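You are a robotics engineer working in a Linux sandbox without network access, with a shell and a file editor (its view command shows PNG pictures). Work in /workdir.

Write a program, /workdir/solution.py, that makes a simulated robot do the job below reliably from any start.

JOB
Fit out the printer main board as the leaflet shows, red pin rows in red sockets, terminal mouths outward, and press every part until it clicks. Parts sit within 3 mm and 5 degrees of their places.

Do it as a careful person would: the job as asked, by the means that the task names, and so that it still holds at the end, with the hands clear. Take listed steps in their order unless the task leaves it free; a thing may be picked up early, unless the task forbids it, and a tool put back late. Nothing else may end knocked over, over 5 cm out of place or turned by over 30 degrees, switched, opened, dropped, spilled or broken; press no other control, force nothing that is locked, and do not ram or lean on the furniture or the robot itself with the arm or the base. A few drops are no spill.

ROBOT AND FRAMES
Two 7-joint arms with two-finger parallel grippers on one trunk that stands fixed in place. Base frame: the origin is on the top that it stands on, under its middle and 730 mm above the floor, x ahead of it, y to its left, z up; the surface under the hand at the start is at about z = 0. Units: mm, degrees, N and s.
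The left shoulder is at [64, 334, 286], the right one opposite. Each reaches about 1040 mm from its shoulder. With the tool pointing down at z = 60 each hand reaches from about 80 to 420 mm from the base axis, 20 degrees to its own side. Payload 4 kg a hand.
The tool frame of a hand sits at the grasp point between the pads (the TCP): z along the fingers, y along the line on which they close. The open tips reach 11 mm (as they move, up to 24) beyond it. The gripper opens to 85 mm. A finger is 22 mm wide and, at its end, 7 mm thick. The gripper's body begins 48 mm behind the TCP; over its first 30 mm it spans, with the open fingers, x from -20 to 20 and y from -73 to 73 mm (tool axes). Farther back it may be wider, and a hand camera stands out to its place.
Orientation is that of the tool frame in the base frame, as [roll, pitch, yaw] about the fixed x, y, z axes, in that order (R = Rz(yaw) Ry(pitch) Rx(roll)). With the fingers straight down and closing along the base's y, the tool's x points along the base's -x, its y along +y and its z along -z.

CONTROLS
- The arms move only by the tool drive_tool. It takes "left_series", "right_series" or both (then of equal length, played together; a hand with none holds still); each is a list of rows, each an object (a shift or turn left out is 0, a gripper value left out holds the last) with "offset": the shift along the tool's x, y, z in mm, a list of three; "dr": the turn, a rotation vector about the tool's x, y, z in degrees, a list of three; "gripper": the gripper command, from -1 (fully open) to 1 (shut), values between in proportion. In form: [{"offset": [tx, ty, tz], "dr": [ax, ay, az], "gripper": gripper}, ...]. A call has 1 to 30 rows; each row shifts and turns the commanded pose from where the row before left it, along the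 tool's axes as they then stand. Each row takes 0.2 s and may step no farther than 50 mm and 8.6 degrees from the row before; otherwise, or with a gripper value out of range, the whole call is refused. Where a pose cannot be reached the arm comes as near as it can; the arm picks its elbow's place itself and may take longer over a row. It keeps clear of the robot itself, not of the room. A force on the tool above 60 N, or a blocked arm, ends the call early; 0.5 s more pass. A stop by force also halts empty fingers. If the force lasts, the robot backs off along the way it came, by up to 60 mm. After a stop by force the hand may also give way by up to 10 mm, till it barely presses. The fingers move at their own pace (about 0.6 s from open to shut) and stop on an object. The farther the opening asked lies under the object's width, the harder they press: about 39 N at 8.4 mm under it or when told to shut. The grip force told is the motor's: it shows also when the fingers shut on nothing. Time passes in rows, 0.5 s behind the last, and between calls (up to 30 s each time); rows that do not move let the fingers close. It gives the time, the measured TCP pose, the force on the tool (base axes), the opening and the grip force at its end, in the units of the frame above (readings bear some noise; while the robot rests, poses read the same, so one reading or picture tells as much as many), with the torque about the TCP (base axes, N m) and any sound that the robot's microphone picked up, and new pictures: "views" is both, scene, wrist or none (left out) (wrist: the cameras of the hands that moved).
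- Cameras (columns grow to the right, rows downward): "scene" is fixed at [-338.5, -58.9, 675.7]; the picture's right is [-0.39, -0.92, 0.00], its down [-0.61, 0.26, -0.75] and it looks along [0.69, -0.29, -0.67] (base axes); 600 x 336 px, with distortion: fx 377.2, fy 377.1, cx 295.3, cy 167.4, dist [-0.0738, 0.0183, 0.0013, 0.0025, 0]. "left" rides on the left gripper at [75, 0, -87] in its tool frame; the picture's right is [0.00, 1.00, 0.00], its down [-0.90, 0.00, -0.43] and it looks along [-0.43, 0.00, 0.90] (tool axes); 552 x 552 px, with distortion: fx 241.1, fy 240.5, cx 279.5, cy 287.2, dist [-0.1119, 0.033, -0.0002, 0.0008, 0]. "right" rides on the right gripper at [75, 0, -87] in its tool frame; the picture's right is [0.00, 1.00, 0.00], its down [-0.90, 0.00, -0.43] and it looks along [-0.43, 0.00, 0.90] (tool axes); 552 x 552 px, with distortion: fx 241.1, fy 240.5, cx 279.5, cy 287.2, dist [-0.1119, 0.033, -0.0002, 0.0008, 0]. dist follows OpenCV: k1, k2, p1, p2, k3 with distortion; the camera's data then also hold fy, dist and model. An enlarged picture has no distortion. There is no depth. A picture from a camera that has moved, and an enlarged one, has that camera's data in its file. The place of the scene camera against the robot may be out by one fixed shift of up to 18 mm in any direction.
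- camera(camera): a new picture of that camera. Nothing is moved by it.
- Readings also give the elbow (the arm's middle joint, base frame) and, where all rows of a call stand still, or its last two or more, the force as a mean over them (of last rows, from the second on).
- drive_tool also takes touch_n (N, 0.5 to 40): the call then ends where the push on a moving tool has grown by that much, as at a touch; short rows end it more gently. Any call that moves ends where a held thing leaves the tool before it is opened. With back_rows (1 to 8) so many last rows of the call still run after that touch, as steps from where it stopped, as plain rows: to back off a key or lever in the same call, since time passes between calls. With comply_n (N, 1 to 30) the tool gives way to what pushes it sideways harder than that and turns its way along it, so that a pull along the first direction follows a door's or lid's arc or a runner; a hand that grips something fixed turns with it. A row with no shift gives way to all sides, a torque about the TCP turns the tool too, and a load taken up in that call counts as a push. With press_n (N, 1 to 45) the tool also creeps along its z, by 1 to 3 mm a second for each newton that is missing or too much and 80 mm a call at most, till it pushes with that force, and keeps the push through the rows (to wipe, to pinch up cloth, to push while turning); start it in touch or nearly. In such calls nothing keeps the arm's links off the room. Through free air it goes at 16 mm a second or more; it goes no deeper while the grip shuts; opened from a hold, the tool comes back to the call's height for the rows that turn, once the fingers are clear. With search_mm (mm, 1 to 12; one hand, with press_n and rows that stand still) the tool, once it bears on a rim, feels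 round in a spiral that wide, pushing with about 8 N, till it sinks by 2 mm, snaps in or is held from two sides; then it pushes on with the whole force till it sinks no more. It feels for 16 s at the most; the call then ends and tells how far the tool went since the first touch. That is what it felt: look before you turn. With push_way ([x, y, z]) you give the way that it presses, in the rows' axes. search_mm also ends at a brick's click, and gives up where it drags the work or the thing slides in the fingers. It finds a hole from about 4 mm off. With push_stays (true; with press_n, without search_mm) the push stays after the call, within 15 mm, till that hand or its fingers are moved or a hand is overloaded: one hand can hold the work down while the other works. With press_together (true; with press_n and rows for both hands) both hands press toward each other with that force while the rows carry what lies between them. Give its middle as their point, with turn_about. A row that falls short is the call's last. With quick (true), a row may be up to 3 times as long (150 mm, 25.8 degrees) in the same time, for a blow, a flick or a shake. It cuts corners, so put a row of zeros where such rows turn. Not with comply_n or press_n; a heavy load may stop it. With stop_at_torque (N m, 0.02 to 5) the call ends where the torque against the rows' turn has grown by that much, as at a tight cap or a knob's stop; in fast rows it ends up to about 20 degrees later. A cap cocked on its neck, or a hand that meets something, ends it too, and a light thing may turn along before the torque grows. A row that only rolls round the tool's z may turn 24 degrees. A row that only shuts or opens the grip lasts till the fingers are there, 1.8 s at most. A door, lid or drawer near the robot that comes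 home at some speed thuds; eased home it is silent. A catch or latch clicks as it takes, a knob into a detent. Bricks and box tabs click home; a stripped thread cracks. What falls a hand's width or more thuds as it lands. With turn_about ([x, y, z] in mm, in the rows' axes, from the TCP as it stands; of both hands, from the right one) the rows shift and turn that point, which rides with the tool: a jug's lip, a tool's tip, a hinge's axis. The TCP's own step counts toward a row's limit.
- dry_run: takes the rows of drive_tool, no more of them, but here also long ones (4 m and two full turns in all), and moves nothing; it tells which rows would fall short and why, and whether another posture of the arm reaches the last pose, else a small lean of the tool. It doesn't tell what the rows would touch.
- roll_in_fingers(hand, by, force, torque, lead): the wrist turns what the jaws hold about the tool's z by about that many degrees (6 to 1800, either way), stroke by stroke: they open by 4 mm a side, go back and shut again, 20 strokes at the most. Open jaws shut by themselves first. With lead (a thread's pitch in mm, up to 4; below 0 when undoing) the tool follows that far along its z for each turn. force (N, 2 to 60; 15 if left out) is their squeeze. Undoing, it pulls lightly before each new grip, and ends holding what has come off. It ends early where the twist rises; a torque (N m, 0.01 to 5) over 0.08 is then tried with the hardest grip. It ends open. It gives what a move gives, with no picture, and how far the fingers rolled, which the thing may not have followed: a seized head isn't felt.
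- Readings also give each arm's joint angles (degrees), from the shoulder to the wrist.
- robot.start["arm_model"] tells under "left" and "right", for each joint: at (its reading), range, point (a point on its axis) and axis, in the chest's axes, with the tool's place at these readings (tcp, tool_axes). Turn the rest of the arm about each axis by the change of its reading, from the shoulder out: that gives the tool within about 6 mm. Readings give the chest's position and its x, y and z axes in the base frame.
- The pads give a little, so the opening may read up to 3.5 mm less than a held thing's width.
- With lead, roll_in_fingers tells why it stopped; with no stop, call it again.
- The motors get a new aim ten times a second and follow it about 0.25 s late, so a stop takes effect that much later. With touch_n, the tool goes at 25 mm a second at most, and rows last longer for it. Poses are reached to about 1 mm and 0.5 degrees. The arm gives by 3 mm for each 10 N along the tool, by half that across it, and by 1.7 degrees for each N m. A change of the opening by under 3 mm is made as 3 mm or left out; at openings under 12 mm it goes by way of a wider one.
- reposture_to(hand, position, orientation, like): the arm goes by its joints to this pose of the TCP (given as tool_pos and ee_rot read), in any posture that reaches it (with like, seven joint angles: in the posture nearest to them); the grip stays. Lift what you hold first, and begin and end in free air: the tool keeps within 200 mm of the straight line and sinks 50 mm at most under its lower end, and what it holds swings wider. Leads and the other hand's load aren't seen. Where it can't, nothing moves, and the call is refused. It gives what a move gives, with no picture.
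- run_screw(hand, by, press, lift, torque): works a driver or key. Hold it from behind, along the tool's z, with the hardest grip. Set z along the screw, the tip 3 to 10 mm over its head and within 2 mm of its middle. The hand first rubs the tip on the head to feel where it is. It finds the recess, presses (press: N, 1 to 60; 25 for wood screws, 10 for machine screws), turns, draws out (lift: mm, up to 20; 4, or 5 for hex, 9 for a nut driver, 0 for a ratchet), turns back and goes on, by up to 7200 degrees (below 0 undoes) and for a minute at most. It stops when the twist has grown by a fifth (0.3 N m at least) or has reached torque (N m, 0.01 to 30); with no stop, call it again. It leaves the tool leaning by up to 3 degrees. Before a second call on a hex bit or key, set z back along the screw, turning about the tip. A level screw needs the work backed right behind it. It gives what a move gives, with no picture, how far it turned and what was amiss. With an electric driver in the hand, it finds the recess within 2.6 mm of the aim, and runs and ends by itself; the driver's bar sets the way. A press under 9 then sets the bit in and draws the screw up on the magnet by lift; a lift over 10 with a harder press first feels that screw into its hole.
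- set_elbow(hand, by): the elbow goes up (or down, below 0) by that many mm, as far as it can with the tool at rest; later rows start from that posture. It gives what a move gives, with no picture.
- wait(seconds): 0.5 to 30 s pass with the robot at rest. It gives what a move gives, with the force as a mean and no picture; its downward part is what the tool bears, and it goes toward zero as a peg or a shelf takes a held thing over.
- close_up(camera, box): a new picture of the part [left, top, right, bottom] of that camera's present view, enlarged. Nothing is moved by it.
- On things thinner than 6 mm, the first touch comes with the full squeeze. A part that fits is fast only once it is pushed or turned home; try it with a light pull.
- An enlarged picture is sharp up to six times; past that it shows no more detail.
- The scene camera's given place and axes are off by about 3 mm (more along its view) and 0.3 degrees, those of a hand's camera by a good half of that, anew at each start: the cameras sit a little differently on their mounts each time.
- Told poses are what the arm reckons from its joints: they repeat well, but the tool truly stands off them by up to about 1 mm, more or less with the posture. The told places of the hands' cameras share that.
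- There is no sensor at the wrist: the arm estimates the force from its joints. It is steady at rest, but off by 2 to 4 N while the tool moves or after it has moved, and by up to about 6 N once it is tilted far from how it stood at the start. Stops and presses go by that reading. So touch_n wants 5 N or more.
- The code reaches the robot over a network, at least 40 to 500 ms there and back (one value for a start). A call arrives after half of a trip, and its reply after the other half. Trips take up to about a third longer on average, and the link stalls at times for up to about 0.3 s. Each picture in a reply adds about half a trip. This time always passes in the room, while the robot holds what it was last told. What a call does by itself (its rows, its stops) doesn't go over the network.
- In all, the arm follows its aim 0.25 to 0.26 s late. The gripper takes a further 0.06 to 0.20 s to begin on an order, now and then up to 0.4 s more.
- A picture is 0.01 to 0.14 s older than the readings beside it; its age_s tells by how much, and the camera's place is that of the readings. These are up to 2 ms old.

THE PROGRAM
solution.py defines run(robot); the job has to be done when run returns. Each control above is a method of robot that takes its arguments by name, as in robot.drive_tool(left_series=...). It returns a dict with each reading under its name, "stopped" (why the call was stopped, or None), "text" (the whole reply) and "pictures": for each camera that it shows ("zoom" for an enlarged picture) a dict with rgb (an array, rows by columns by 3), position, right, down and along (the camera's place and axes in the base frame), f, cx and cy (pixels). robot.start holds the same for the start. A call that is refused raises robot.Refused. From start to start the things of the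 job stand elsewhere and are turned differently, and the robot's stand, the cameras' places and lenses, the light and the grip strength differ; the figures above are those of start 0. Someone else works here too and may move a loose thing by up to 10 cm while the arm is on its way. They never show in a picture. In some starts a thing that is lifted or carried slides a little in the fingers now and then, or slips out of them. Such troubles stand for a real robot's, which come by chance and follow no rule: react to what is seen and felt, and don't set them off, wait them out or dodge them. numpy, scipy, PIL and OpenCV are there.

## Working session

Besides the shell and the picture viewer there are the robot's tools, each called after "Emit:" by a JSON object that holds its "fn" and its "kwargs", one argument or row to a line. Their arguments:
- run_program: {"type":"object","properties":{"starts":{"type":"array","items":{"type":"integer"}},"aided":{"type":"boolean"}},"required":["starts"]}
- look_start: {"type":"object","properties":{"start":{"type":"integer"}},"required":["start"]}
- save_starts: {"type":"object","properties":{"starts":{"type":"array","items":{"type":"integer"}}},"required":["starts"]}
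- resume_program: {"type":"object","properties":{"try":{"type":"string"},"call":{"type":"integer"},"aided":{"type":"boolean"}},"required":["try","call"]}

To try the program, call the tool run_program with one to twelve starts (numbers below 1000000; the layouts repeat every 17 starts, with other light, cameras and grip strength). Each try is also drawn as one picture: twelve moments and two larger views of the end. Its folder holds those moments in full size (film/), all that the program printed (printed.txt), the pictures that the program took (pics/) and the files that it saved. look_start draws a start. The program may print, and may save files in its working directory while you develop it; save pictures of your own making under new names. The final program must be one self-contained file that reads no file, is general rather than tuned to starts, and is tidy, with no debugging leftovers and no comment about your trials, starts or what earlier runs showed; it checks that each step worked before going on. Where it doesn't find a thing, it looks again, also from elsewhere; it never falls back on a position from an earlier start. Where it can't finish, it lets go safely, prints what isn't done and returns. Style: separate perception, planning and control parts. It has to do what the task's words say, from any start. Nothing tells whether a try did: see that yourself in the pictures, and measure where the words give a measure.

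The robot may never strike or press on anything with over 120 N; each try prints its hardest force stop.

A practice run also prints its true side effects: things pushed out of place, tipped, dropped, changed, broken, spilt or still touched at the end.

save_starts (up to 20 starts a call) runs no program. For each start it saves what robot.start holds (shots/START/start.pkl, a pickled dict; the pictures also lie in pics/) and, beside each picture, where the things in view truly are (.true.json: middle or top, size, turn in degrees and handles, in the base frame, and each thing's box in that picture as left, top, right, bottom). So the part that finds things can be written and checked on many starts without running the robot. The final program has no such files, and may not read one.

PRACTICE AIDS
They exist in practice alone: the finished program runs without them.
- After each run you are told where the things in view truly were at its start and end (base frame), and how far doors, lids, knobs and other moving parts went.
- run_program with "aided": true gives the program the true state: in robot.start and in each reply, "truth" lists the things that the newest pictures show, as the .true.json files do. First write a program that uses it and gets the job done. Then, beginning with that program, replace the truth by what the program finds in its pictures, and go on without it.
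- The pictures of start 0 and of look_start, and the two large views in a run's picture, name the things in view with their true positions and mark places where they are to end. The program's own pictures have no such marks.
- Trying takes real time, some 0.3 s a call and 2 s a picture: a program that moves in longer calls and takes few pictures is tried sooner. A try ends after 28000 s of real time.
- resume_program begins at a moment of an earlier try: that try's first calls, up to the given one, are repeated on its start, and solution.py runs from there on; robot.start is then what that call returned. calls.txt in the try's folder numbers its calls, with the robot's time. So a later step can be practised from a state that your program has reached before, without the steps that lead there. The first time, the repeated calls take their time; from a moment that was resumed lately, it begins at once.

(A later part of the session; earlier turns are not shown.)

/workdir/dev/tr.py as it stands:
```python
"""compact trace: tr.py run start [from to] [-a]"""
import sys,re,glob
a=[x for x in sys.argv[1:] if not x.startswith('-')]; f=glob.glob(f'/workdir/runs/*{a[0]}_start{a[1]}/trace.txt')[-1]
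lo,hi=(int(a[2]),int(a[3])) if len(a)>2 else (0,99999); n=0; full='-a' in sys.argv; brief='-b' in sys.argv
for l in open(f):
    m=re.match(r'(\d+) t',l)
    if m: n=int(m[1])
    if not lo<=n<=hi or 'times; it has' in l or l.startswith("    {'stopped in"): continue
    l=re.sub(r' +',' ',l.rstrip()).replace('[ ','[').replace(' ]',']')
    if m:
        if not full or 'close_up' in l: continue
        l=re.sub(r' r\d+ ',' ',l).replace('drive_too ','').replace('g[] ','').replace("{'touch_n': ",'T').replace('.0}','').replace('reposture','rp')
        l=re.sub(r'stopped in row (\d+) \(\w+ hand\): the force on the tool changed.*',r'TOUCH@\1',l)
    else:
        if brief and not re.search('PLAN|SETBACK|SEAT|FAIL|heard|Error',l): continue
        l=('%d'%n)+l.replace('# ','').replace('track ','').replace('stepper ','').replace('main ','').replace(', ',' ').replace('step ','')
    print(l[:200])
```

```bash
cd /workdir; python3 dev/tr.py 023 18 -b | grep -v "heard" | cut -c1-160 | uniq | sed -n '/SEAT radio/,$p'
```

```text
410 SEAT radio module True
410 PLAN red fuse red fuse t87 r w19 s82 -4>2 [572 27] c25.1 [494. 136. 2.] 2s
428 PLAN red fuse red fuse t87 r w19 s23 64>-22 board c12.8 [578. 21. 14.] 0s
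452 red fuse m 0.02 s 0.09 FAIL [-0.04 0.56 4.45] [3.2 -0.1 0.0] err [-10.26 -13.81 13.44] tilt 3/78 pre [-10.25 -13.86 9.01] tilt 0/78
452 SETBACK the red fuse did not stay in its seat
459 PLAN red fuse red fuse t78 l DRAG 4mm 60deg w0 s85 -20>-20 [363 23] c70.1 [356. 10. 25.] 14s
472 SETBACK the red fuse did not come along with the finger tips
472 PLAN red fuse red fuse t87 l DRAG 4mm 60deg w0 s93 -20>-20 [363 24] c74.3 [355. 10. 25.] 12s
480 PLAN red fuse red fuse t87 l DRAG 12mm 40deg w0 s78 -12>-12 [368 16] c73.2 [356. 12. 25.] 4s
488 red fuse m 0.25 s 0.09 FAIL [0.56 -0.2 -0.59] [-0.5 -0.5 0.0] err [4.85 -12.08 0.17] tilt 86/78 pre [4.11 -12.22 0.33] tilt 87/78
488 SETBACK the red fuse is not where it was
494 PLAN red fuse red fuse t74 l DRAG 10mm 60deg w0 s84 -20>-20 [368 16] c78.9 [358. 14. 25.] 3s
502 red fuse m 0.11 s 0.09 FAIL [0.93 0.45 -0.44] [0.7 -0.4 -0.7] err [3.44 -14.33 -4.67] tilt 75/131 pre [2.46 -14.13 -4.88] tilt 74/131
502 SETBACK the red fuse is not where it was
509 PLAN red fuse None None None 4s
509 SETBACK there is no way to take the red fuse
517 PLAN red fuse None None None 3s
517 SETBACK there is no way to take the red fuse
523 PLAN red fuse red fuse t132 l ROUGH tl0 w22 s132 -0>-0 [219 27] c40.1 [357. 15. 32.] 2s
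537 red fuse m 0.68 s 0.14 FAIL [-0.88 0.74 -1.54] [1.0 7.8 0.4] err [3.63 3.15 -8.5] tilt 86/180 pre [2.76 1.75 -7.83] tilt 87/180
537 SETBACK the red fuse is not where it was
543 PLAN red fuse red fuse t179 l w19 s158 -22>59 [550 -58] c32.1 [218. 17. 21.] 1s
561 PLAN red fuse red fuse t87 r w19 s23 64>-22 board c12.9 [558. -59. 14.] 1s
585 SEAT red fuse True
585 PLAN yellow fuse yellow fuse t87 r w19 s82 4>-2 [558 10] c26.3 [511. 45. 14.] 3s
589 yellow fuse m 0.23 s 0.00 FAIL [0.0 0.0 0.0] [0.0 0.0 0.0] err [-15.32 73.46 0.17] tilt 87/87 pre [-15.32 73.46 0.17] tilt 87/87
589 SETBACK the yellow fuse is not where it was
595 PLAN yellow fuse yellow fuse t87 l w19 s38 49>-37 board c15.9 [574. 5. 14.] 1s
622 SEAT yellow fuse True
622 PLAN green terminal green terminal t90 r w24 s38 53>-38 [179 20] c11.2 [396. -99. 18.] 4s
638 SETBACK there is no room to put the green terminal as it is held
647 SETBACK there is no room to put the green terminal as it is held
654 PLAN green terminal green terminal t90 r w24 s38 -52>38 [179 20] c12.0 [396. -99. 18.] 2s
669 PLAN green terminal green terminal t0 l w24 s0 -0>0 board c2.4 [179. 21. 23.] 0s
696 SEAT green terminal True
696 PLAN orange terminal orange terminal t90 l w14 s60 -30>54 [140 41] c11.7 [407. 92. 18.] 3s
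716 PLAN orange terminal orange terminal t0 l w14 s0 -0>1 board c2.7 [141. 41. 23.] 0s
735 SEAT orange terminal True
735 PLAN fan bridge fan bridge t0 l w48 s0 0>0 board c2.3 [185. -69. 26.] 1s
837 SETBACK the fan bridge is not home in its seat
845 PLAN fan bridge fan bridge t5 l w48 s0 5>-0 board c2.6 [366. 32. 65.] 0s
864 SEAT fan bridge True
864 PLAN fan fan t0 r w40 s8 -7>-7 ridge c4.4 [483. -91. 19.] 3s
887 SEAT fan True
```

```bash
cd /workdir; python3 dev/tr.py 023 18 438 452 -a | cut -c1-160; echo; python3 dev/tr.py 023 18 745 800 -a | cut -c1-150 | grep -v "board m"
```

```text
438 t984.4 rp r -> p[259. -246.8 85.8] F[-0.2 -0.7 0.1] gap 19.6
439 red fuse m 0.86 s 0.65 [0.42 0.31 -0.16] [0.3 -1.8 -4.2] err [-0.3 -2.11 -0.65] tilt 2/2 pre [-0.57 -2.22 -0.48] tilt 0/2
439 board m 0.78 s 0.53 [0.51 0.32 0.5] [-0.1 0.3 0.0] err [0.75 0.03 0.37] tilt 0/0 pre [0.04 0.22 -0.12] tilt 0/0
440 t985.7 r 1 rows [2.12 -0.14 -2.09] T9 -> p[260.9 -244.4 86.9] F[-0.8 -2.6 0.5] gap 19.6
441 t986.9 r 3 rows [4.41 0.42 10.5] T9 -> p[261.1 -244.2 75.4] F[0.7 -1.3 0.2] gap 19.6
442 t990.9 r 26 rows [9.9 0.95 23.59] T6 -> p[261. -243.4 62.1] F[0.3 -1.3 0.] gap 19.6 TOUCH@17
443 t992.0 r 3 rows [1.93 0.18 4.61] -> p[261. -242.9 61.7] F[-0.5 -0.8 15.2] gap 19.6
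444 t993.2 r 3 rows [1.92 -0.04 4.62] -> p[261.3 -242.6 60.7] F[0.6 -0.5 24.8] gap 19.6
445 t994.2 r 2 rows [1.13 0.02 2.13] -> p[261.7 -242.1 59.6] F[1.8 1.6 29.1] gap 19.2
446 t995.5 r 4 rows [-2.2 -0.88 -9.78] -> p[261. -241.7 59.7] F[1.8 -1. 1.7] gap 19.2
447 t996.7 r 3 rows [1.93 0.18 4.61] -> p[261.7 -241.8 55.] F[1.2 -2.7 -0.3] gap 19.2
448 t997.9 r 3 rows [1.54 0.35 4.76] -> p[261.9 -241.5 53.] F[-1.5 0.3 10.9] gap 19.2
449 t998.8 r 2 rows [-0.4 -0.54 -3.5] -> p[261.8 -241.5 53.1] F[-0.5 -2.3 1.9] gap 19.2
450 t999.8 r 1 rows [0 0 0] g[0.38] -> p[261.8 -241.5 53.1] F[-0.5 -2.2 1.6] gap 26.3
451 t1001.4 r 5 rows [-12.74 -1.22 -30.36] -> p[261.4 -241.4 86.7] F[-0.3 -1.2 -0.4] gap 26.3
452 board m 0.69 s 0.48 [-0.01 -0.01 0.32] [0.1 -0.0 -0.0] err [0.71 0.02 0.69] tilt 0/0 pre [0.75 0.03 0.37] tilt 0/0
452 red fuse m 0.02 s 0.09 FAIL [-0.04 0.56 4.45] [3.2 -0.1 0.0] err [-10.26 -13.81 13.44] tilt 3/78 pre [-10.25 -13.86 9.01] tilt 0/78
452 SETBACK the red fuse did not stay in its seat
452 SETBACK the red fuse did not stay in its seat

745 t1689.5 rp l -> p[128.4 -182.5 123.6] F[-1.9 0.4 -1.3] gap 48.1
746 t1691.1 rp l -> p[281.9 -232.2 104.8] F[-0.3 0.9 -0.7] gap 48.1
747 fan bridge m 0.81 s 0.64 [0.37 0.19 -0.02] [0.6 0.2 0.0] err [0.85 0.03 0.13] tilt 1/1 pre [0.48 0.2 0.15] tilt 1/1
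748 t1692.5 l 1 rows [2.57 -0.1 -0.3] T9 -> p[279.5 -230.5 105.5] F[-1.1 -1.2 -0.4] gap 48.1
749 t1693.7 l 3 rows [0.23 0.07 8.] T9 -> p[279.5 -230.6 97.4] F[-0.5 -0.8 0.] gap 48.1
750 t1697.8 l 30 rows [0.84 0.25 28.99] T6 -> p[279.6 -231. 85.4] F[-2.6 -1.1 0.2] gap 48.1 TOUCH@18
751 t1698.9 l 3 rows [0.14 0.04 5.] -> p[279.8 -232.1 84.9] F[-1.6 -0.3 6.3] gap 48.1
752 t1699.9 l 2 rows [0.06 0.34 3.23] -> p[280.2 -232.3 81.7] F[-1.3 -0.5 4.6] gap 48.1
753 t1700.9 l 2 rows [-1.66 -1.03 -4.49] -> p[280.1 -232.3 81.9] F[-1.5 -0.5 0.] gap 48.1
754 t1702.1 l 3 rows [0.14 0.04 5.] -> p[280.3 -232.4 80.9] F[-2.1 1.3 7.] gap 48.1
755 t1703.2 l 3 rows [0.57 0.26 4.98] -> p[280.5 -232.7 80.7] F[-3.2 4. 13.9] gap 48.1
756 t1704.4 l 3 rows [1.25 0.55 4.96] -> p[280.4 -232.7 80.5] F[-4.1 4.8 20.4] gap 48.1
757 t1705.6 l 3 rows [1.56 0.53 4.95] -> p[280.4 -232.7 80.4] F[-3.6 6.6 27.5] gap 48.1
758 t1706.8 l 3 rows [1.79 0.94 4.94] -> p[280.5 -233. 79.6] F[-3.9 6.6 33.1] gap 48.1
759 t1707.9 l 3 rows [1.85 0.89 4.94] -> p[280.5 -233. 78.5] F[-3.9 5.8 36.7] gap 48.1
760 t1709.1 l 3 rows [1.69 0.73 4.06] -> p[280.7 -233.4 75.5] F[-2.5 3.9 38.1] gap 48.1
761 t1710.1 l 2 rows [1.09 0.63 3.6] -> p[280.6 -233.6 72.6] F[-2. 1.3 38.2] gap 48.1
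762 t1712.8 l 11 rows [-10.9 -5.13 -28.31] -> p[280.8 -233.8 73.3] F[-2.1 0.9 1.3] gap 48.1
763 t1714.3 l 1 rows [0 0 0] g[-0.3] -> p[281. -233.9 72.2] F[-0.9 -0.2 -1.3] gap 55.1
764 t1715.9 l 5 rows [-0.95 -0.28 -32.8] -> p[280.5 -234.5 105.5] F[0.2 1.5 0.2] gap 55.1
765 fan bridge m 0.80 s 0.72 [0.01 -0.56 5.93] [1.8 3.3 0.5] err [0.65 0.41 0.43] tilt 4/4 pre [0.96 1.11 -5.49] tilt 0/4
766 t1718.0 rp l -> p[242.3 -198.6 113.7] F[-0.9 -0.5 -0.4] gap 55.1
767 t1719.1 l 1 rows [0 0 0] g[1.0] -> p[242.2 -199. 113.] F[-1. -0.5 -0.2] gap 0.0
768 t1719.9 l 1 rows [0. 0. 0.] T9 -> p[242.2 -199. 113.1] F[-1.1 -0.5 -0.2] gap 0.0
769 t1721.3 l 4 rows [0. 0. 14.] T9 -> p[242.2 -197.7 99.1] F[-1.4 -0.5 -0.6] gap 0.0
770 t1724.5 l 15 rows [0. -0. 14.] T6 -> p[242. -197.2 92.8] F[-1.1 1.5 -0.5] gap 0.0 TOUCH@13
771 t1725.7 l 3 rows [0. -0. 5.] -> p[242. -197.2 92.7] F[-1.7 2.5 6.6] gap 0.0
772 t1726.8 l 3 rows [0.38 0.13 5.] -> p[242. -197.3 92.6] F[-2.7 5.5 15.2] gap 0.0
773 t1728.0 l 3 rows [1.21 0.57 5.] -> p[241.9 -197.3 92.6] F[-1.6 4.8 22.3] gap 0.0
774 t1729.2 l 3 rows [1. 0.7 5.] -> p[241.9 -197.3 92.6] F[-1.9 5.9 30.] gap 0.0
775 t1730.3 l 3 rows [1.35 0.91 5.] -> p[241.9 -197.3 92.5] F[-1.8 4.9 37.1] gap 0.0
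776 t1731.5 l 3 rows [1.26 0.8 5.] -> p[241.9 -197.3 92.5] F[-2. 4.5 44.3] gap 0.0
777 t1732.5 l 2 rows [1.34 0.76 3.04] -> p[241.9 -197.3 92.5] F[-1.8 3.4 48.3] gap 0.0
778 t1733.6 l 2 rows [1.17 0.63 1.69] -> p[241.9 -197.2 92.5] F[-1.3 1.5 49.6] gap 0.0
779 t1734.3 l 1 rows [0.77 0.39 1.5] -> p[241.9 -197.1 92.5] F[0. -0.2 51.6] gap 0.0
780 t1737.5 l 13 rows [-8.45 -4.9 -35.92] -> p[241.4 -197.1 92.7] F[-1.5 1.1 -0.5] gap 0.0
781 t1738.8 l 3 rows [0. 0. -20.66] -> p[240.9 -198.6 112.9] F[-2.4 0.8 -1.6] gap 0.0
782 t1739.9 l 1 rows [0 0 0] g[0.06] -> p[241. -198.7 113.1] F[-2. 0.8 -1.2] gap 40.0
783 fan bridge m 0.69 s 0.53 [-0.33 -0.52 5.82] [2.6 3.5 0.7] err [0.63 0.91 0.17] tilt 5/4 pre [1.19 1.4 -5.64] tilt 0/4
784 t1742.9 rp l -> p[321.1 -275.7 105.2] F[-1.3 -0.2 -0.9] gap 40.0
785 t1744.0 l 1 rows [0 0 0] g[1.0] -> p[320.6 -275.8 105.9] F[-2.2 0.1 -0.9] gap 0.0
786 t1744.8 l 1 rows [0. 0. 0.] T9 -> p[320.6 -275.8 105.9] F[-2.4 0.1 -0.9] gap 0.0
787 t1746.2 l 4 rows [0. 0. 14.] T9 -> p[320.8 -275.3 92.9] F[-0.6 -0.1 0.5] gap 0.0
788 t1749.6 l 15 rows [0. -0. 14.] T6 -> p[320.8 -274.7 86.4] F[-1.7 1.3 0.6] gap 0.0 TOUCH@14
789 t1750.8 l 3 rows [0. -0. 5.] -> p[320.7 -274.8 86.1] F[-1.2 1. 6.1] gap 0.0
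790 t1751.9 l 3 rows [-0.06 0.1 5.] -> p[320.8 -274.9 86.] F[-2.5 4. 13.2] gap 0.0
791 t1753.1 l 3 rows [0.81 0.5 5.] -> p[320.8 -275. 86.] F[-2.5 3.2 18.9] gap 0.0
792 t1754.3 l 3 rows [0.76 0.43 5.] -> p[320.8 -275. 85.9] F[-2. 4.1 25.2] gap 0.0
793 t1755.4 l 3 rows [0.92 0.75 5.] -> p[320.8 -275. 85.9] F[-1.9 2.8 30.9] gap 0.0
794 t1756.6 l 3 rows [0.77 0.61 5.] -> p[320.9 -274.9 85.9] F[-2.3 3.3 37.3] gap 0.0
795 t1757.8 l 3 rows [1.02 0.71 5.] -> p[321.3 -274.6 86.2] F[-2.3 2.3 43.2] gap 0.0
796 t1758.7 l 2 rows [0.94 0.6 3.38] -> p[321.3 -274.6 86.2] F[-2.6 2.5 46.9] gap 0.0
797 t1760.2 l 2 rows [1.09 0.63 2.16] -> p[321.5 -274.1 86.7] F[-1.2 2.1 2.] gap 0.0 stopped in row 2 (left hand): the arm was blocked; the commanded 
797 {'stops so far': 1 'stopped in row 2 (left hand)': 'the arm was blocked; the commanded pose is now the measured one'}
798 t1761.0 l 1 rows [0. 0. 0.] -> p[321.5 -274.4 86.8] F[-0.6 1.2 1.8] gap 0.0
798 {'stops so far': 1}
799 t1762.2 l 3 rows [-0.43 -0.42 -19.57] -> p[321.2 -276.4 105.2] F[0.2 0.2 0.] gap 0.0
799 {'stops so far': 1}
800 t1763.5 l 1 rows [0 0 0] g[0.06] -> p[321.2 -276.4 104.8] F[-0.2 0.1 -0.1] gap 40.0
800 {'stops so far': 1}
```

```bash
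cd /workdir; wc -l src/*.py; cat src/00_head.py src/05_boxes.py src/10_robot.py src/12_parts.py
```

```text
    95 src/00_head.py
    88 src/05_boxes.py
    79 src/07_shape.py
    67 src/10_robot.py
   134 src/12_parts.py
    99 src/20_view.py
   306 src/25_fit.py
   259 src/27_find.py
   126 src/30_world.py
    70 src/40_kin.py
   189 src/45_motion.py
    50 src/47_sight.py
   184 src/50_grips.py
   340 src/55_plan.py
   178 src/60_arm.py
    74 src/65_crew.py
   158 src/70_scout.py
   266 src/80_handler.py
    81 src/90_job.py
  2843 total
"""Fit out the printer main board as its leaflet shows."""
import contextlib
import functools
import heapq
import itertools

import cv2
import numpy as np
from scipy.spatial.transform import Rotation

# ======================================================================
# Geometry
# ======================================================================

X, Y, Z = np.eye(3)


def unit(v):
    v = np.asarray(v, float)
    return v / np.maximum(np.linalg.norm(v, axis=-1, keepdims=True), 1e-12)


def turn(axis, degrees):
    """Rotation matrix about an axis."""
    return Rotation.from_rotvec(unit(axis) * np.radians(degrees)).as_matrix()


def turns(index, radians):
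    """Stack of rotation matrices about one coordinate axis."""
    c, s = np.cos(radians), np.sin(radians)
    a, b = (index + 1) % 3, (index + 2) % 3
    R = np.zeros(np.shape(radians) + (3, 3))
    R[..., index, index] = 1
    R[..., a, a], R[..., a, b], R[..., b, a], R[..., b, b] = c, -s, s, c
    return R


def frame(R=None, p=(0, 0, 0)):
    """Homogeneous transform from a rotation and a place."""
    T = np.eye(4)
    if R is not None:
        T[:3, :3] = R
    T[:3, 3] = p
    return T


def shift(x=0.0, y=0.0, z=0.0):
    return frame(p=(x, y, z))


def inverse(T):
    return frame(T[:3, :3].T, -T[:3, :3].T @ T[:3, 3])


def apply(T, points):
    return np.asarray(points, float) @ T[:3, :3].T + T[:3, 3]


def moved(T, by):
    """The pose T, shifted in the base frame."""
    return frame(T[:3, :3], T[:3, 3] + by)


def angle_between(Ta, Tb):
    c = (np.trace(Ta[:3, :3].T @ Tb[:3, :3]) - 1) / 2
    return float(np.degrees(np.arccos(np.clip(c, -1, 1))))


def distance_between(Ta, Tb):
    return float(np.linalg.norm(Ta[:3, 3] - Tb[:3, 3]))


def blend(Ta, Tb, share):
    """The pose a share of the way from Ta to Tb."""
    vec = Rotation.from_matrix(Ta[:3, :3].T @ Tb[:3, :3]).as_rotvec()
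    R = Ta[:3, :3] @ Rotation.from_rotvec(vec * share).as_matrix()
    return frame(R, Ta[:3, 3] + (Tb[:3, 3] - Ta[:3, 3]) * share)


def aligning(a, b):
    """The least rotation that takes direction a to direction b."""
    a, b = unit(a), unit(b)
    axis = np.cross(a, b)
    if np.linalg.norm(axis) < 1e-9:
        if a @ b > 0:
            return np.eye(3)
        axis = np.cross(a, X if abs(a[0]) < 0.9 else Y)
    return turn(axis, np.degrees(np.arccos(np.clip(a @ b, -1, 1))))


def pointing_down(yaw, lean=0.0):
    """Tool orientation: fingers down, camera toward the yaw, leaning about the closing line."""
    return turn(Z, yaw) @ turn(X, 180) @ turn(Y, lean)


class Boxes:
    """A set of oriented boxes: middles, rotations and half sizes."""

    def __init__(self, middle=(), rotation=(), half=()):
        self.middle = np.asarray(middle, float).reshape(-1, 3)
        self.rotation = np.asarray(rotation, float).reshape(-1, 3, 3)
        self.half = np.asarray(half, float).reshape(-1, 3)

    @classmethod
    def spanning(cls, spans):
        """From rows of (x0, x1, y0, y1, z0, z1)."""
        s = np.sort(np.asarray(spans, float).reshape(-1, 3, 2), axis=2)
        return cls(s.mean(axis=2), np.tile(np.eye(3), (len(s), 1, 1)), (s[:, :, 1] - s[:, :, 0]) / 2)

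    @classmethod
    def column(cls, x, y, radius, z0, z1):
        """Four crossed boxes that cover an upright cylinder."""
        half = [radius, radius * np.sin(np.pi / 8), (z1 - z0) / 2]
        return cls([[x, y, (z0 + z1) / 2]] * 4, turns(2, np.arange(4) * np.pi / 4), [half] * 4)

    def __len__(self):
        return len(self.middle)

    def __add__(self, other):
        return Boxes(np.vstack([self.middle, other.middle]), np.vstack([self.rotation, other.rotation]),
                     np.vstack([self.half, other.half]))

    def __getitem__(self, which):
        return Boxes(self.middle[which], self.rotation[which], self.half[which])

    def at(self, T):
        """The boxes carried to a pose, or to each of a stack of poses."""
        T = np.asarray(T).reshape(-1, 1, 4, 4)
        R = T[..., :3, :3]
        middle = (R @ self.middle[..., None])[..., 0] + T[..., :3, 3]
        return Boxes(middle, R @ self.rotation, np.tile(self.half, (len(T), 1)))

    def grown(self, by):
        return Boxes(self.middle, self.rotation, self.half + by)

    def corners(self):
        signs = np.array(list(itertools.product((-1, 1), repeat=3)))
        local = signs[None] * self.half[:, None]
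        return (local @ self.rotation.transpose(0, 2, 1) + self.middle[:, None]).reshape(-1, 3)

    def distances(self, points):
        """Distance of each point to each box (zero inside)."""
        points = np.reshape(points, (-1, 3))
        local = (points[None] - self.middle[:, None]) @ self.rotation
        return np.linalg.norm(np.maximum(np.abs(local) - self.half[:, None], 0), axis=2).T

    def clearances(self, other, far=20.0):
        """For each of these boxes, its least gap to the others (below 0 if they overlap), up to far."""
        result = np.full(len(self), float(far))
        if not len(other) or not len(self):
            return result
        reach = np.linalg.norm(self.half, axis=1)
        i, j = np.nonzero(other.distances(self.middle) < reach[:, None] + far)
        if not len(i):
            return result
        back = self.rotation[i].transpose(0, 2, 1)
        R = back @ other.rotation[j]
        t = (back @ (other.middle[j] - self.middle[i])[..., None])[..., 0]
        a, b, size = self.half[i], other.half[j], np.abs(R)
        gap = np.maximum((np.abs(t) - a - (size @ b[..., None])[..., 0]).max(axis=1),
                         (np.abs(t[:, None] @ R) - a[:, None] @ size - b[:, None])[:, 0].max(axis=1))
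        n, p = [1, 2, 0], [2, 0, 1]
        cross = (np.abs(t[:, p, None] * R[:, n] - t[:, n, None] * R[:, p])
                 - a[:, n, None] * size[:, p] - a[:, p, None] * size[:, n]
                 - b[:, None, n] * size[:, :, p] - b[:, None, p] * size[:, :, n])
        length = np.sqrt(np.maximum(1 - R ** 2, 0))
        cross = np.where(length > 0.02, cross / np.maximum(length, 0.02), -np.inf)
        np.minimum.at(result, i, np.maximum(gap, cross.max(axis=(1, 2))))
        return result

    def entries(self, origin, directions):
        """Where rays origin + t * direction enter each box: t (inf if they miss), rays by boxes."""
        start = ((origin - self.middle)[:, None] @ self.rotation)
        way = directions[None] @ self.rotation
        with np.errstate(divide="ignore", invalid="ignore"):
            step = 1 / np.where(np.abs(way) < 1e-9, 1e-9, way)
        centre, spread = -start * step, np.abs(step) * self.half[:, None]
        near, far = centre - spread, centre + spread
        near = np.maximum(np.maximum(near[..., 0], near[..., 1]), near[..., 2])
        far = np.minimum(np.minimum(far[..., 0], far[..., 1]), far[..., 2])
        return np.where((near < far) & (near > 0), near, np.inf).T


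# ======================================================================
# What is known beforehand: the robot and its cell
# ======================================================================

HANDS = ("left", "right")
FULL_OPENING = 85.0
PAD_HALF_WIDTH, PAD_LENGTH, PAD_THICKNESS = 11.0, 37.5, 7.5
CAMERA_MOUNT = frame(np.array([[0, 1, 0], [-0.9026, 0, -0.4305], [-0.4305, 0, 0.9026]]).T, (75, 0, -87.4))
BENCH = frame(turn(Z, -45))        # x runs along the wall behind the bench, y toward it
WALL_CLEAR_TO = 415.0              # the whiteboard's tray stands out to here
LEAFLET_CLEAR_AT = 295.0           # open fingers pass over the leaflet's top here
SURVEY_HEIGHT = 335.0              # the hands are well above anything on the bench here
PARKED = {"left": frame(pointing_down(225), (250, 150, 350)), "right": frame(pointing_down(170), (230, -670, 340))}


def on_bench(u, v, z):
    return apply(BENCH, np.stack(np.broadcast_arrays(u, v, z), axis=-1))


def tip_reach(opening):
    """How far the finger tips lie beyond the TCP; the fingers swing on an arc."""
    return np.sqrt(57.15 ** 2 - (opening / 2 - 4.9) ** 2) - 32.5


def both_sides(spans):
    return spans + [(x0, x1, -y0, -y1, z0, z1) for x0, x1, y0, y1, z0, z1 in spans]


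def pad_boxes(narrow, wide=None):
    """The space the pads sweep between two openings, in the tool frame."""
    wide = narrow if wide is None else wide
    tip = max(tip_reach(narrow), tip_reach(wide))
    return Boxes.spanning(both_sides([(-PAD_HALF_WIDTH, PAD_HALF_WIDTH, narrow / 2, wide / 2 + PAD_THICKNESS,
                                       tip_reach(wide) - PAD_LENGTH, tip)]))


def finger_boxes(narrow, wide=None):
    wide = narrow if wide is None else wide
    tip, inner, outer = tip_reach(narrow), narrow / 2, wide / 2
    return pad_boxes(narrow, wide) + Boxes.spanning(both_sides([
        (-7.5, 7.5, inner + 7, outer + 13.5, tip - 40, tip - 6.5),
        (-14.5, 14.5, inner, outer + 20, tip - 62, tip_reach(wide) - 36),
        (-14.5, 14.5, inner, outer + 33, tip - 62, tip_reach(wide) - 43)]))


HAND_BODY = Boxes.spanning([
    (-20, 20, -56, 56, -75, -37), (-20, 20, -73, 73, -100, -50),
    (-38, 38, -27, 27, -260, -98), (-27, 27, -38, 38, -260, -98),
    (-56, -30, -14, 14, -123, -81), (63, 100, -15, 15, -118, -80),
    (30, 80, -46, 46, -172, -105)]).grown(4)
HAND_BALLS = np.array([(0, 0, -235, 45), (20, 0, -160, 68), (0, 0, -85, 75), (82, 0, -98, 28), (0, 0, -15, 50)], float)


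def hand_boxes(narrow, wide=None):
    return finger_boxes(narrow, wide) + HAND_BODY


def cell_boxes():
    """The wall, the shelf on it with its brace, the next bench and the trunk."""
    wall = Boxes.spanning([(-1500, 1500, WALL_CLEAR_TO, 900, -100, 1500), (-1500, -295, 80, 900, 735, 1500),
                           (-1500, -335, 140, 900, 600, 735), (-1500, -335, -320, 900, -100, 350)]).at(BENCH)
    pole = Boxes.spanning([(-24, 24, -24, 24, 0, 660), (-70, 90, -90, 90, 620, 800)])
    trunk = (Boxes.column(0, 0, 50, 0, 80) + Boxes.spanning([(-100, 80, -32, 32, 76, 112)])
             + pole.at(frame(turn(Y, -14), (0, 0, 100))))
    return wall + trunk.grown(5)


# ======================================================================
# What is known beforehand: the kit and the leaflet's steps
# ======================================================================

ANY_WAY = np.array([aligning(Z, way) @ turn(Z, spin) for way in spread_directions(130) for spin in range(0, 360, 18)])
UPRIGHT = np.array([turn(Z, spin) for spin in range(0, 360, 4)])


class Kind:
    """A kind of thing: how it looks, the room it takes, and the sides (their normals) it can lie on.

    Its origin is in the middle of its underside. Its body may be gripped, its pins may not. It looks much the
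    same when turned about z by a multiple of the period; twins are the other poses that it can be mistaken in.
    Finger tips press it home on the middle of its top, unless it has other press points.
    """

    def __init__(self, name, shape, body, pins=(), marks=(), period=360, twins=(), rests=(Z,), ways=ANY_WAY, press_points=None):
        self.name, self.shape, self.marks = name, shape, marks
        self.body, self.solid = Boxes.spanning(body), Boxes.spanning(list(body) + list(pins))
        self.alike = [turn(Z, angle) for angle in range(0, 360, period)]
        self.twins, self.rests, self.ways = twins, rests, ways
        self.press_points = press_points or [shape.high * Z]


def span(length, width, z0, z1, x=0.0, y=0.0):
    return x - length / 2, x + length / 2, y - width / 2, y + width / 2, z0, z1


def half_turn(axis, z=0.0):
    return shift(z=z) @ frame(turn(axis, 180)) @ shift(z=-z)


def pin_rows(apart):
    """The two rows of pins under a module, the red one toward -x."""
    pieces = []
    for colour, x in ((RED, -apart / 2), (BLACK, apart / 2)):
        pieces += [(colour, *span(2.4, 20.25, 6, 8.5, x)), (colour, *span(2.4, 20.25, 10.1, 10.2, x))]
        pieces += [(GOLD, *span(0.64, 0.64, 0, 11.45, x, (i - 3.5) * 2.54)) for i in range(8)]
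    return pieces


def fuse(name, colour):
    pieces = [(colour, *span(18.4, 3.8, 6.6, 16.6)), (colour, *span(18.8, 5.2, 16.6, 18.9))]
    pieces += [(GREY, *span(5.35, 0.6, 0, 6.6, x)) for x in (-4.62, 4.62)]
    return Kind(name, Shape(pieces), [span(18.9, 4.2, 6.6, 16.6), span(19, 5.4, 16.6, 19)], [span(14.6, 0.7, 0, 6.6)],
                (colour,), 180, [half_turn(X, 12.75)], [turn(X, 86.6) @ Z, turn(X, -86.6) @ Z])


def terminal(name, colour, ways):
    """A terminal block, its mouths toward -y."""
    length, places = ways * 5.08 + 3.66, (np.arange(ways) - (ways - 1) / 2) * 5.08
    pieces = [(colour, *span(length, 12.65, 6.85, 20.5)), (colour, *span(length - 1.7, 9, 0, 6.85))]
    mouths = [(BLACK, *span(3.2, 0.2, 10.8, 15.5, x, -6.33)) for x in places]
    screws = [(GREY, *span(3, 3, 20.5, 21, x)) for x in places]
    return Kind(name, Shape(pieces + mouths, screws), [span(length - 1.7, 9, 0, 7), span(length + 0.2, 13, 7, 21)], [],
                (colour,), 180, [half_turn(Z)], [Z, Y, -Y, X, -X, -Z])


def pocket_rim(outer, inner, z0, z1, x=0.0, y=0.0):
    """The four walls between an outer and an inner length and width."""
    (a, b), (da, db) = np.add(outer, inner) / 4, np.subtract(outer, inner) / 2
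    return [wall for side in (-1, 1)
            for wall in (span(da, outer[1], z0, z1, x + side * a, y), span(outer[0], db, z0, z1, x, y + side * b))]


DRIVER = Kind("stepper driver",
              Shape(pin_rows(12.7) + [(WHITE, *span(15.1, 20.25, 8.5, 10.1)), (BLUE, *span(9.1, 12.95, 10.1, 22))]),
              [span(15.24, 20.32, 6, 10.1), span(9.1, 13, 10.1, 22)], [span(13.4, 18.5, 0, 11.5)],
              (BLUE, RED), rests=[Z, turn(Y, 104.4) @ Z, turn(Y, -104.4) @ Z, turn(X, 107.1) @ Z, turn(X, -107.1) @ Z, -Z])
RADIO = Kind("radio module",
             Shape(pin_rows(22.86) + [(NAVY, *span(25.7, 33.75, 8.5, 10.1)), (GREY, *span(13.9, 16.9, 10.1, 13.15, y=-0.5))]),
             [span(25.4, 20.32, 6, 8.5), span(25.7, 34, 8.5, 10.1), span(14, 18, 10.1, 13.2)], [span(23.5, 18.5, 0, 11.5)],
             (NAVY,), rests=[Z, turn(Y, 82.6) @ Z, turn(Y, -82.6) @ Z, -Z])
RED_FUSE, YELLOW_FUSE = fuse("red fuse", RED), fuse("yellow fuse", YELLOW)
GREEN_TERMINAL, ORANGE_TERMINAL = terminal("green terminal", LIME, 4), terminal("orange terminal", ORANGE, 2)
BRIDGE = Kind("fan bridge",
              Shape([(ORANGE, *piece) for piece in [span(164, 47.9, 0, 4.8)] + pocket_rim((46.9, 46.9), (42, 42), 4.8, 9)],
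                    [(GREY, *span(28, 28, -0.02, 4.82))], spacing=2),
              [span(164, 48, 0, 5)] + pocket_rim((47, 47), (41, 41), 5, 9), [], (ORANGE,), 180, ways=UPRIGHT,
              press_points=[(-55, 0, 5), (55, 0, 5)])
FAN = Kind("fan", Shape([(BLACK, *span(39.8, 39.8, 0, 13.7))], [(WHITE, *span(12, 12, 13, 13.75))], spacing=1.5),
           [span(40, 40, 0, 14)], [], (BLACK,), 90, [half_turn(X, 6.85)], [Z, X, -X, Y, -Y, -Z])

DRIVER_PLACES = [(x, 24) for x in (-48, -24, 0, 24, 48)]
RADIO_PLACE, FUSE_PLACES, GREEN_PLACE, ORANGE_PLACE = (-47, -26), [(-5, -19), (22, -19)], (8, -40), (52, -34)
POSTS = [(-75.5, 24), (75.5, 24)]


def main_board():
    sockets = [(colour, *span(4.1, 21.7, 10, 18.5, x + side * apart / 2, y))
               for (x, y), apart in [(place, 12.7) for place in DRIVER_PLACES] + [(RADIO_PLACE, 22.86)]
               for colour, side in ((RED, -1), (BLACK, 1))]
    sockets += [(BLACK, *span(20.5, 6.8, 10, 18, *place)) for place in FUSE_PLACES]
    headers = [(LIME, *span(26.2, 12.85, 10, 18, *GREEN_PLACE)), (ORANGE, *span(16.1, 12.85, 10, 18, *ORANGE_PLACE))]
    walls = pocket_rim((26.2, 12.85), (23, 9.7), 10, 18, *GREEN_PLACE) + [headers[1][1:]]
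    stripes = [(colour, *span(20.3, 2.8, 10, 10.1, x, y - 5.3)) for colour, (x, y) in zip((RED, YELLOW), FUSE_PLACES)]
    posts = [span(*size, *place) for place in POSTS for size in ((12, 12, 6, 43), (6.2, 6.2, 43, 53))]
    base, card, capacitors = span(164, 108, 0, 6), span(138, 98, 6, 10), span(104, 7, 10, 17.5, y=43)
    shape = Shape(sockets + headers + stripes + [(GREEN, *card)], [(GREY, *piece) for piece in posts + [base]], 1.5, 1500)
    return Kind("main board", shape, [piece[1:] for piece in sockets] + walls + posts + [base, card, capacitors],
                marks=(RED,), ways=UPRIGHT)


BOARD = main_board()
LEAFLET_SIZE, LEAFLET_LEAN = (420, 306), 30
WORK_BOARD_SIZE = (520, 220, 12)
WORK_BOARD_PIECES = [span(*WORK_BOARD_SIZE[:2], 0, 12)] + [span(10, 58, 12, 21.5, x, -70) for x in (-211, -121)]
FUSE_STANDS = [span(21.6, 7.8, 12, 19.5, x, 69.3) for x in (129, 184)]
WORK_BOARD = Kind("work board", Shape([(GREY, *piece) for piece in WORK_BOARD_PIECES], spacing=20), WORK_BOARD_PIECES + FUSE_STANDS)


class Seat:
    """Where a kind of part goes on its carrier, how deep it sinks in, and the turns that are all the same.

    The tool may slant from the part's axis by so many degrees as it puts the part in. A part that meets the seat's
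    mouth sinks in under a push of so many newtons. A tight seat has a neighbour toward -x that leaves just room for a pad.
    """

    def __init__(self, kind, carrier, place, depth, period=360, slant=30, entry=13, tight=False):
        self.kind, self.carrier, self.depth, self.slant, self.entry, self.tight = kind, carrier, depth, slant, entry, tight
        self.poses = [frame(turn(Z, angle), place) for angle in range(0, 360, period)]


STEPS = ([Seat(DRIVER, BOARD, (*place, 12.5), 6) for place in DRIVER_PLACES]
         + [Seat(RADIO, BOARD, (*RADIO_PLACE, 12.5), 6, entry=46)]
         + [Seat(RED_FUSE, BOARD, (*FUSE_PLACES[0], 11.4), 6.6, 180, 55, 29),
            Seat(YELLOW_FUSE, BOARD, (*FUSE_PLACES[1], 11.4), 6.6, 180, 55, 29, tight=True)]
         + [Seat(GREEN_TERMINAL, BOARD, (*GREEN_PLACE, 11.1), 6.9), Seat(ORANGE_TERMINAL, BOARD, (*ORANGE_PLACE, 11.1), 6.9),
            Seat(BRIDGE, BOARD, (0, 24, 43), 10, 180), Seat(FAN, BRIDGE, (0, 0, 5), 4, 90)])
KIT = [seat.kind for seat in STEPS]
CUES = {NAVY: [DRIVER, RADIO], ORANGE: [BRIDGE, ORANGE_TERMINAL], YELLOW: [YELLOW_FUSE], LIME: [GREEN_TERMINAL],
        BLACK: [FAN], RED: [RED_FUSE, DRIVER, RADIO]}
```

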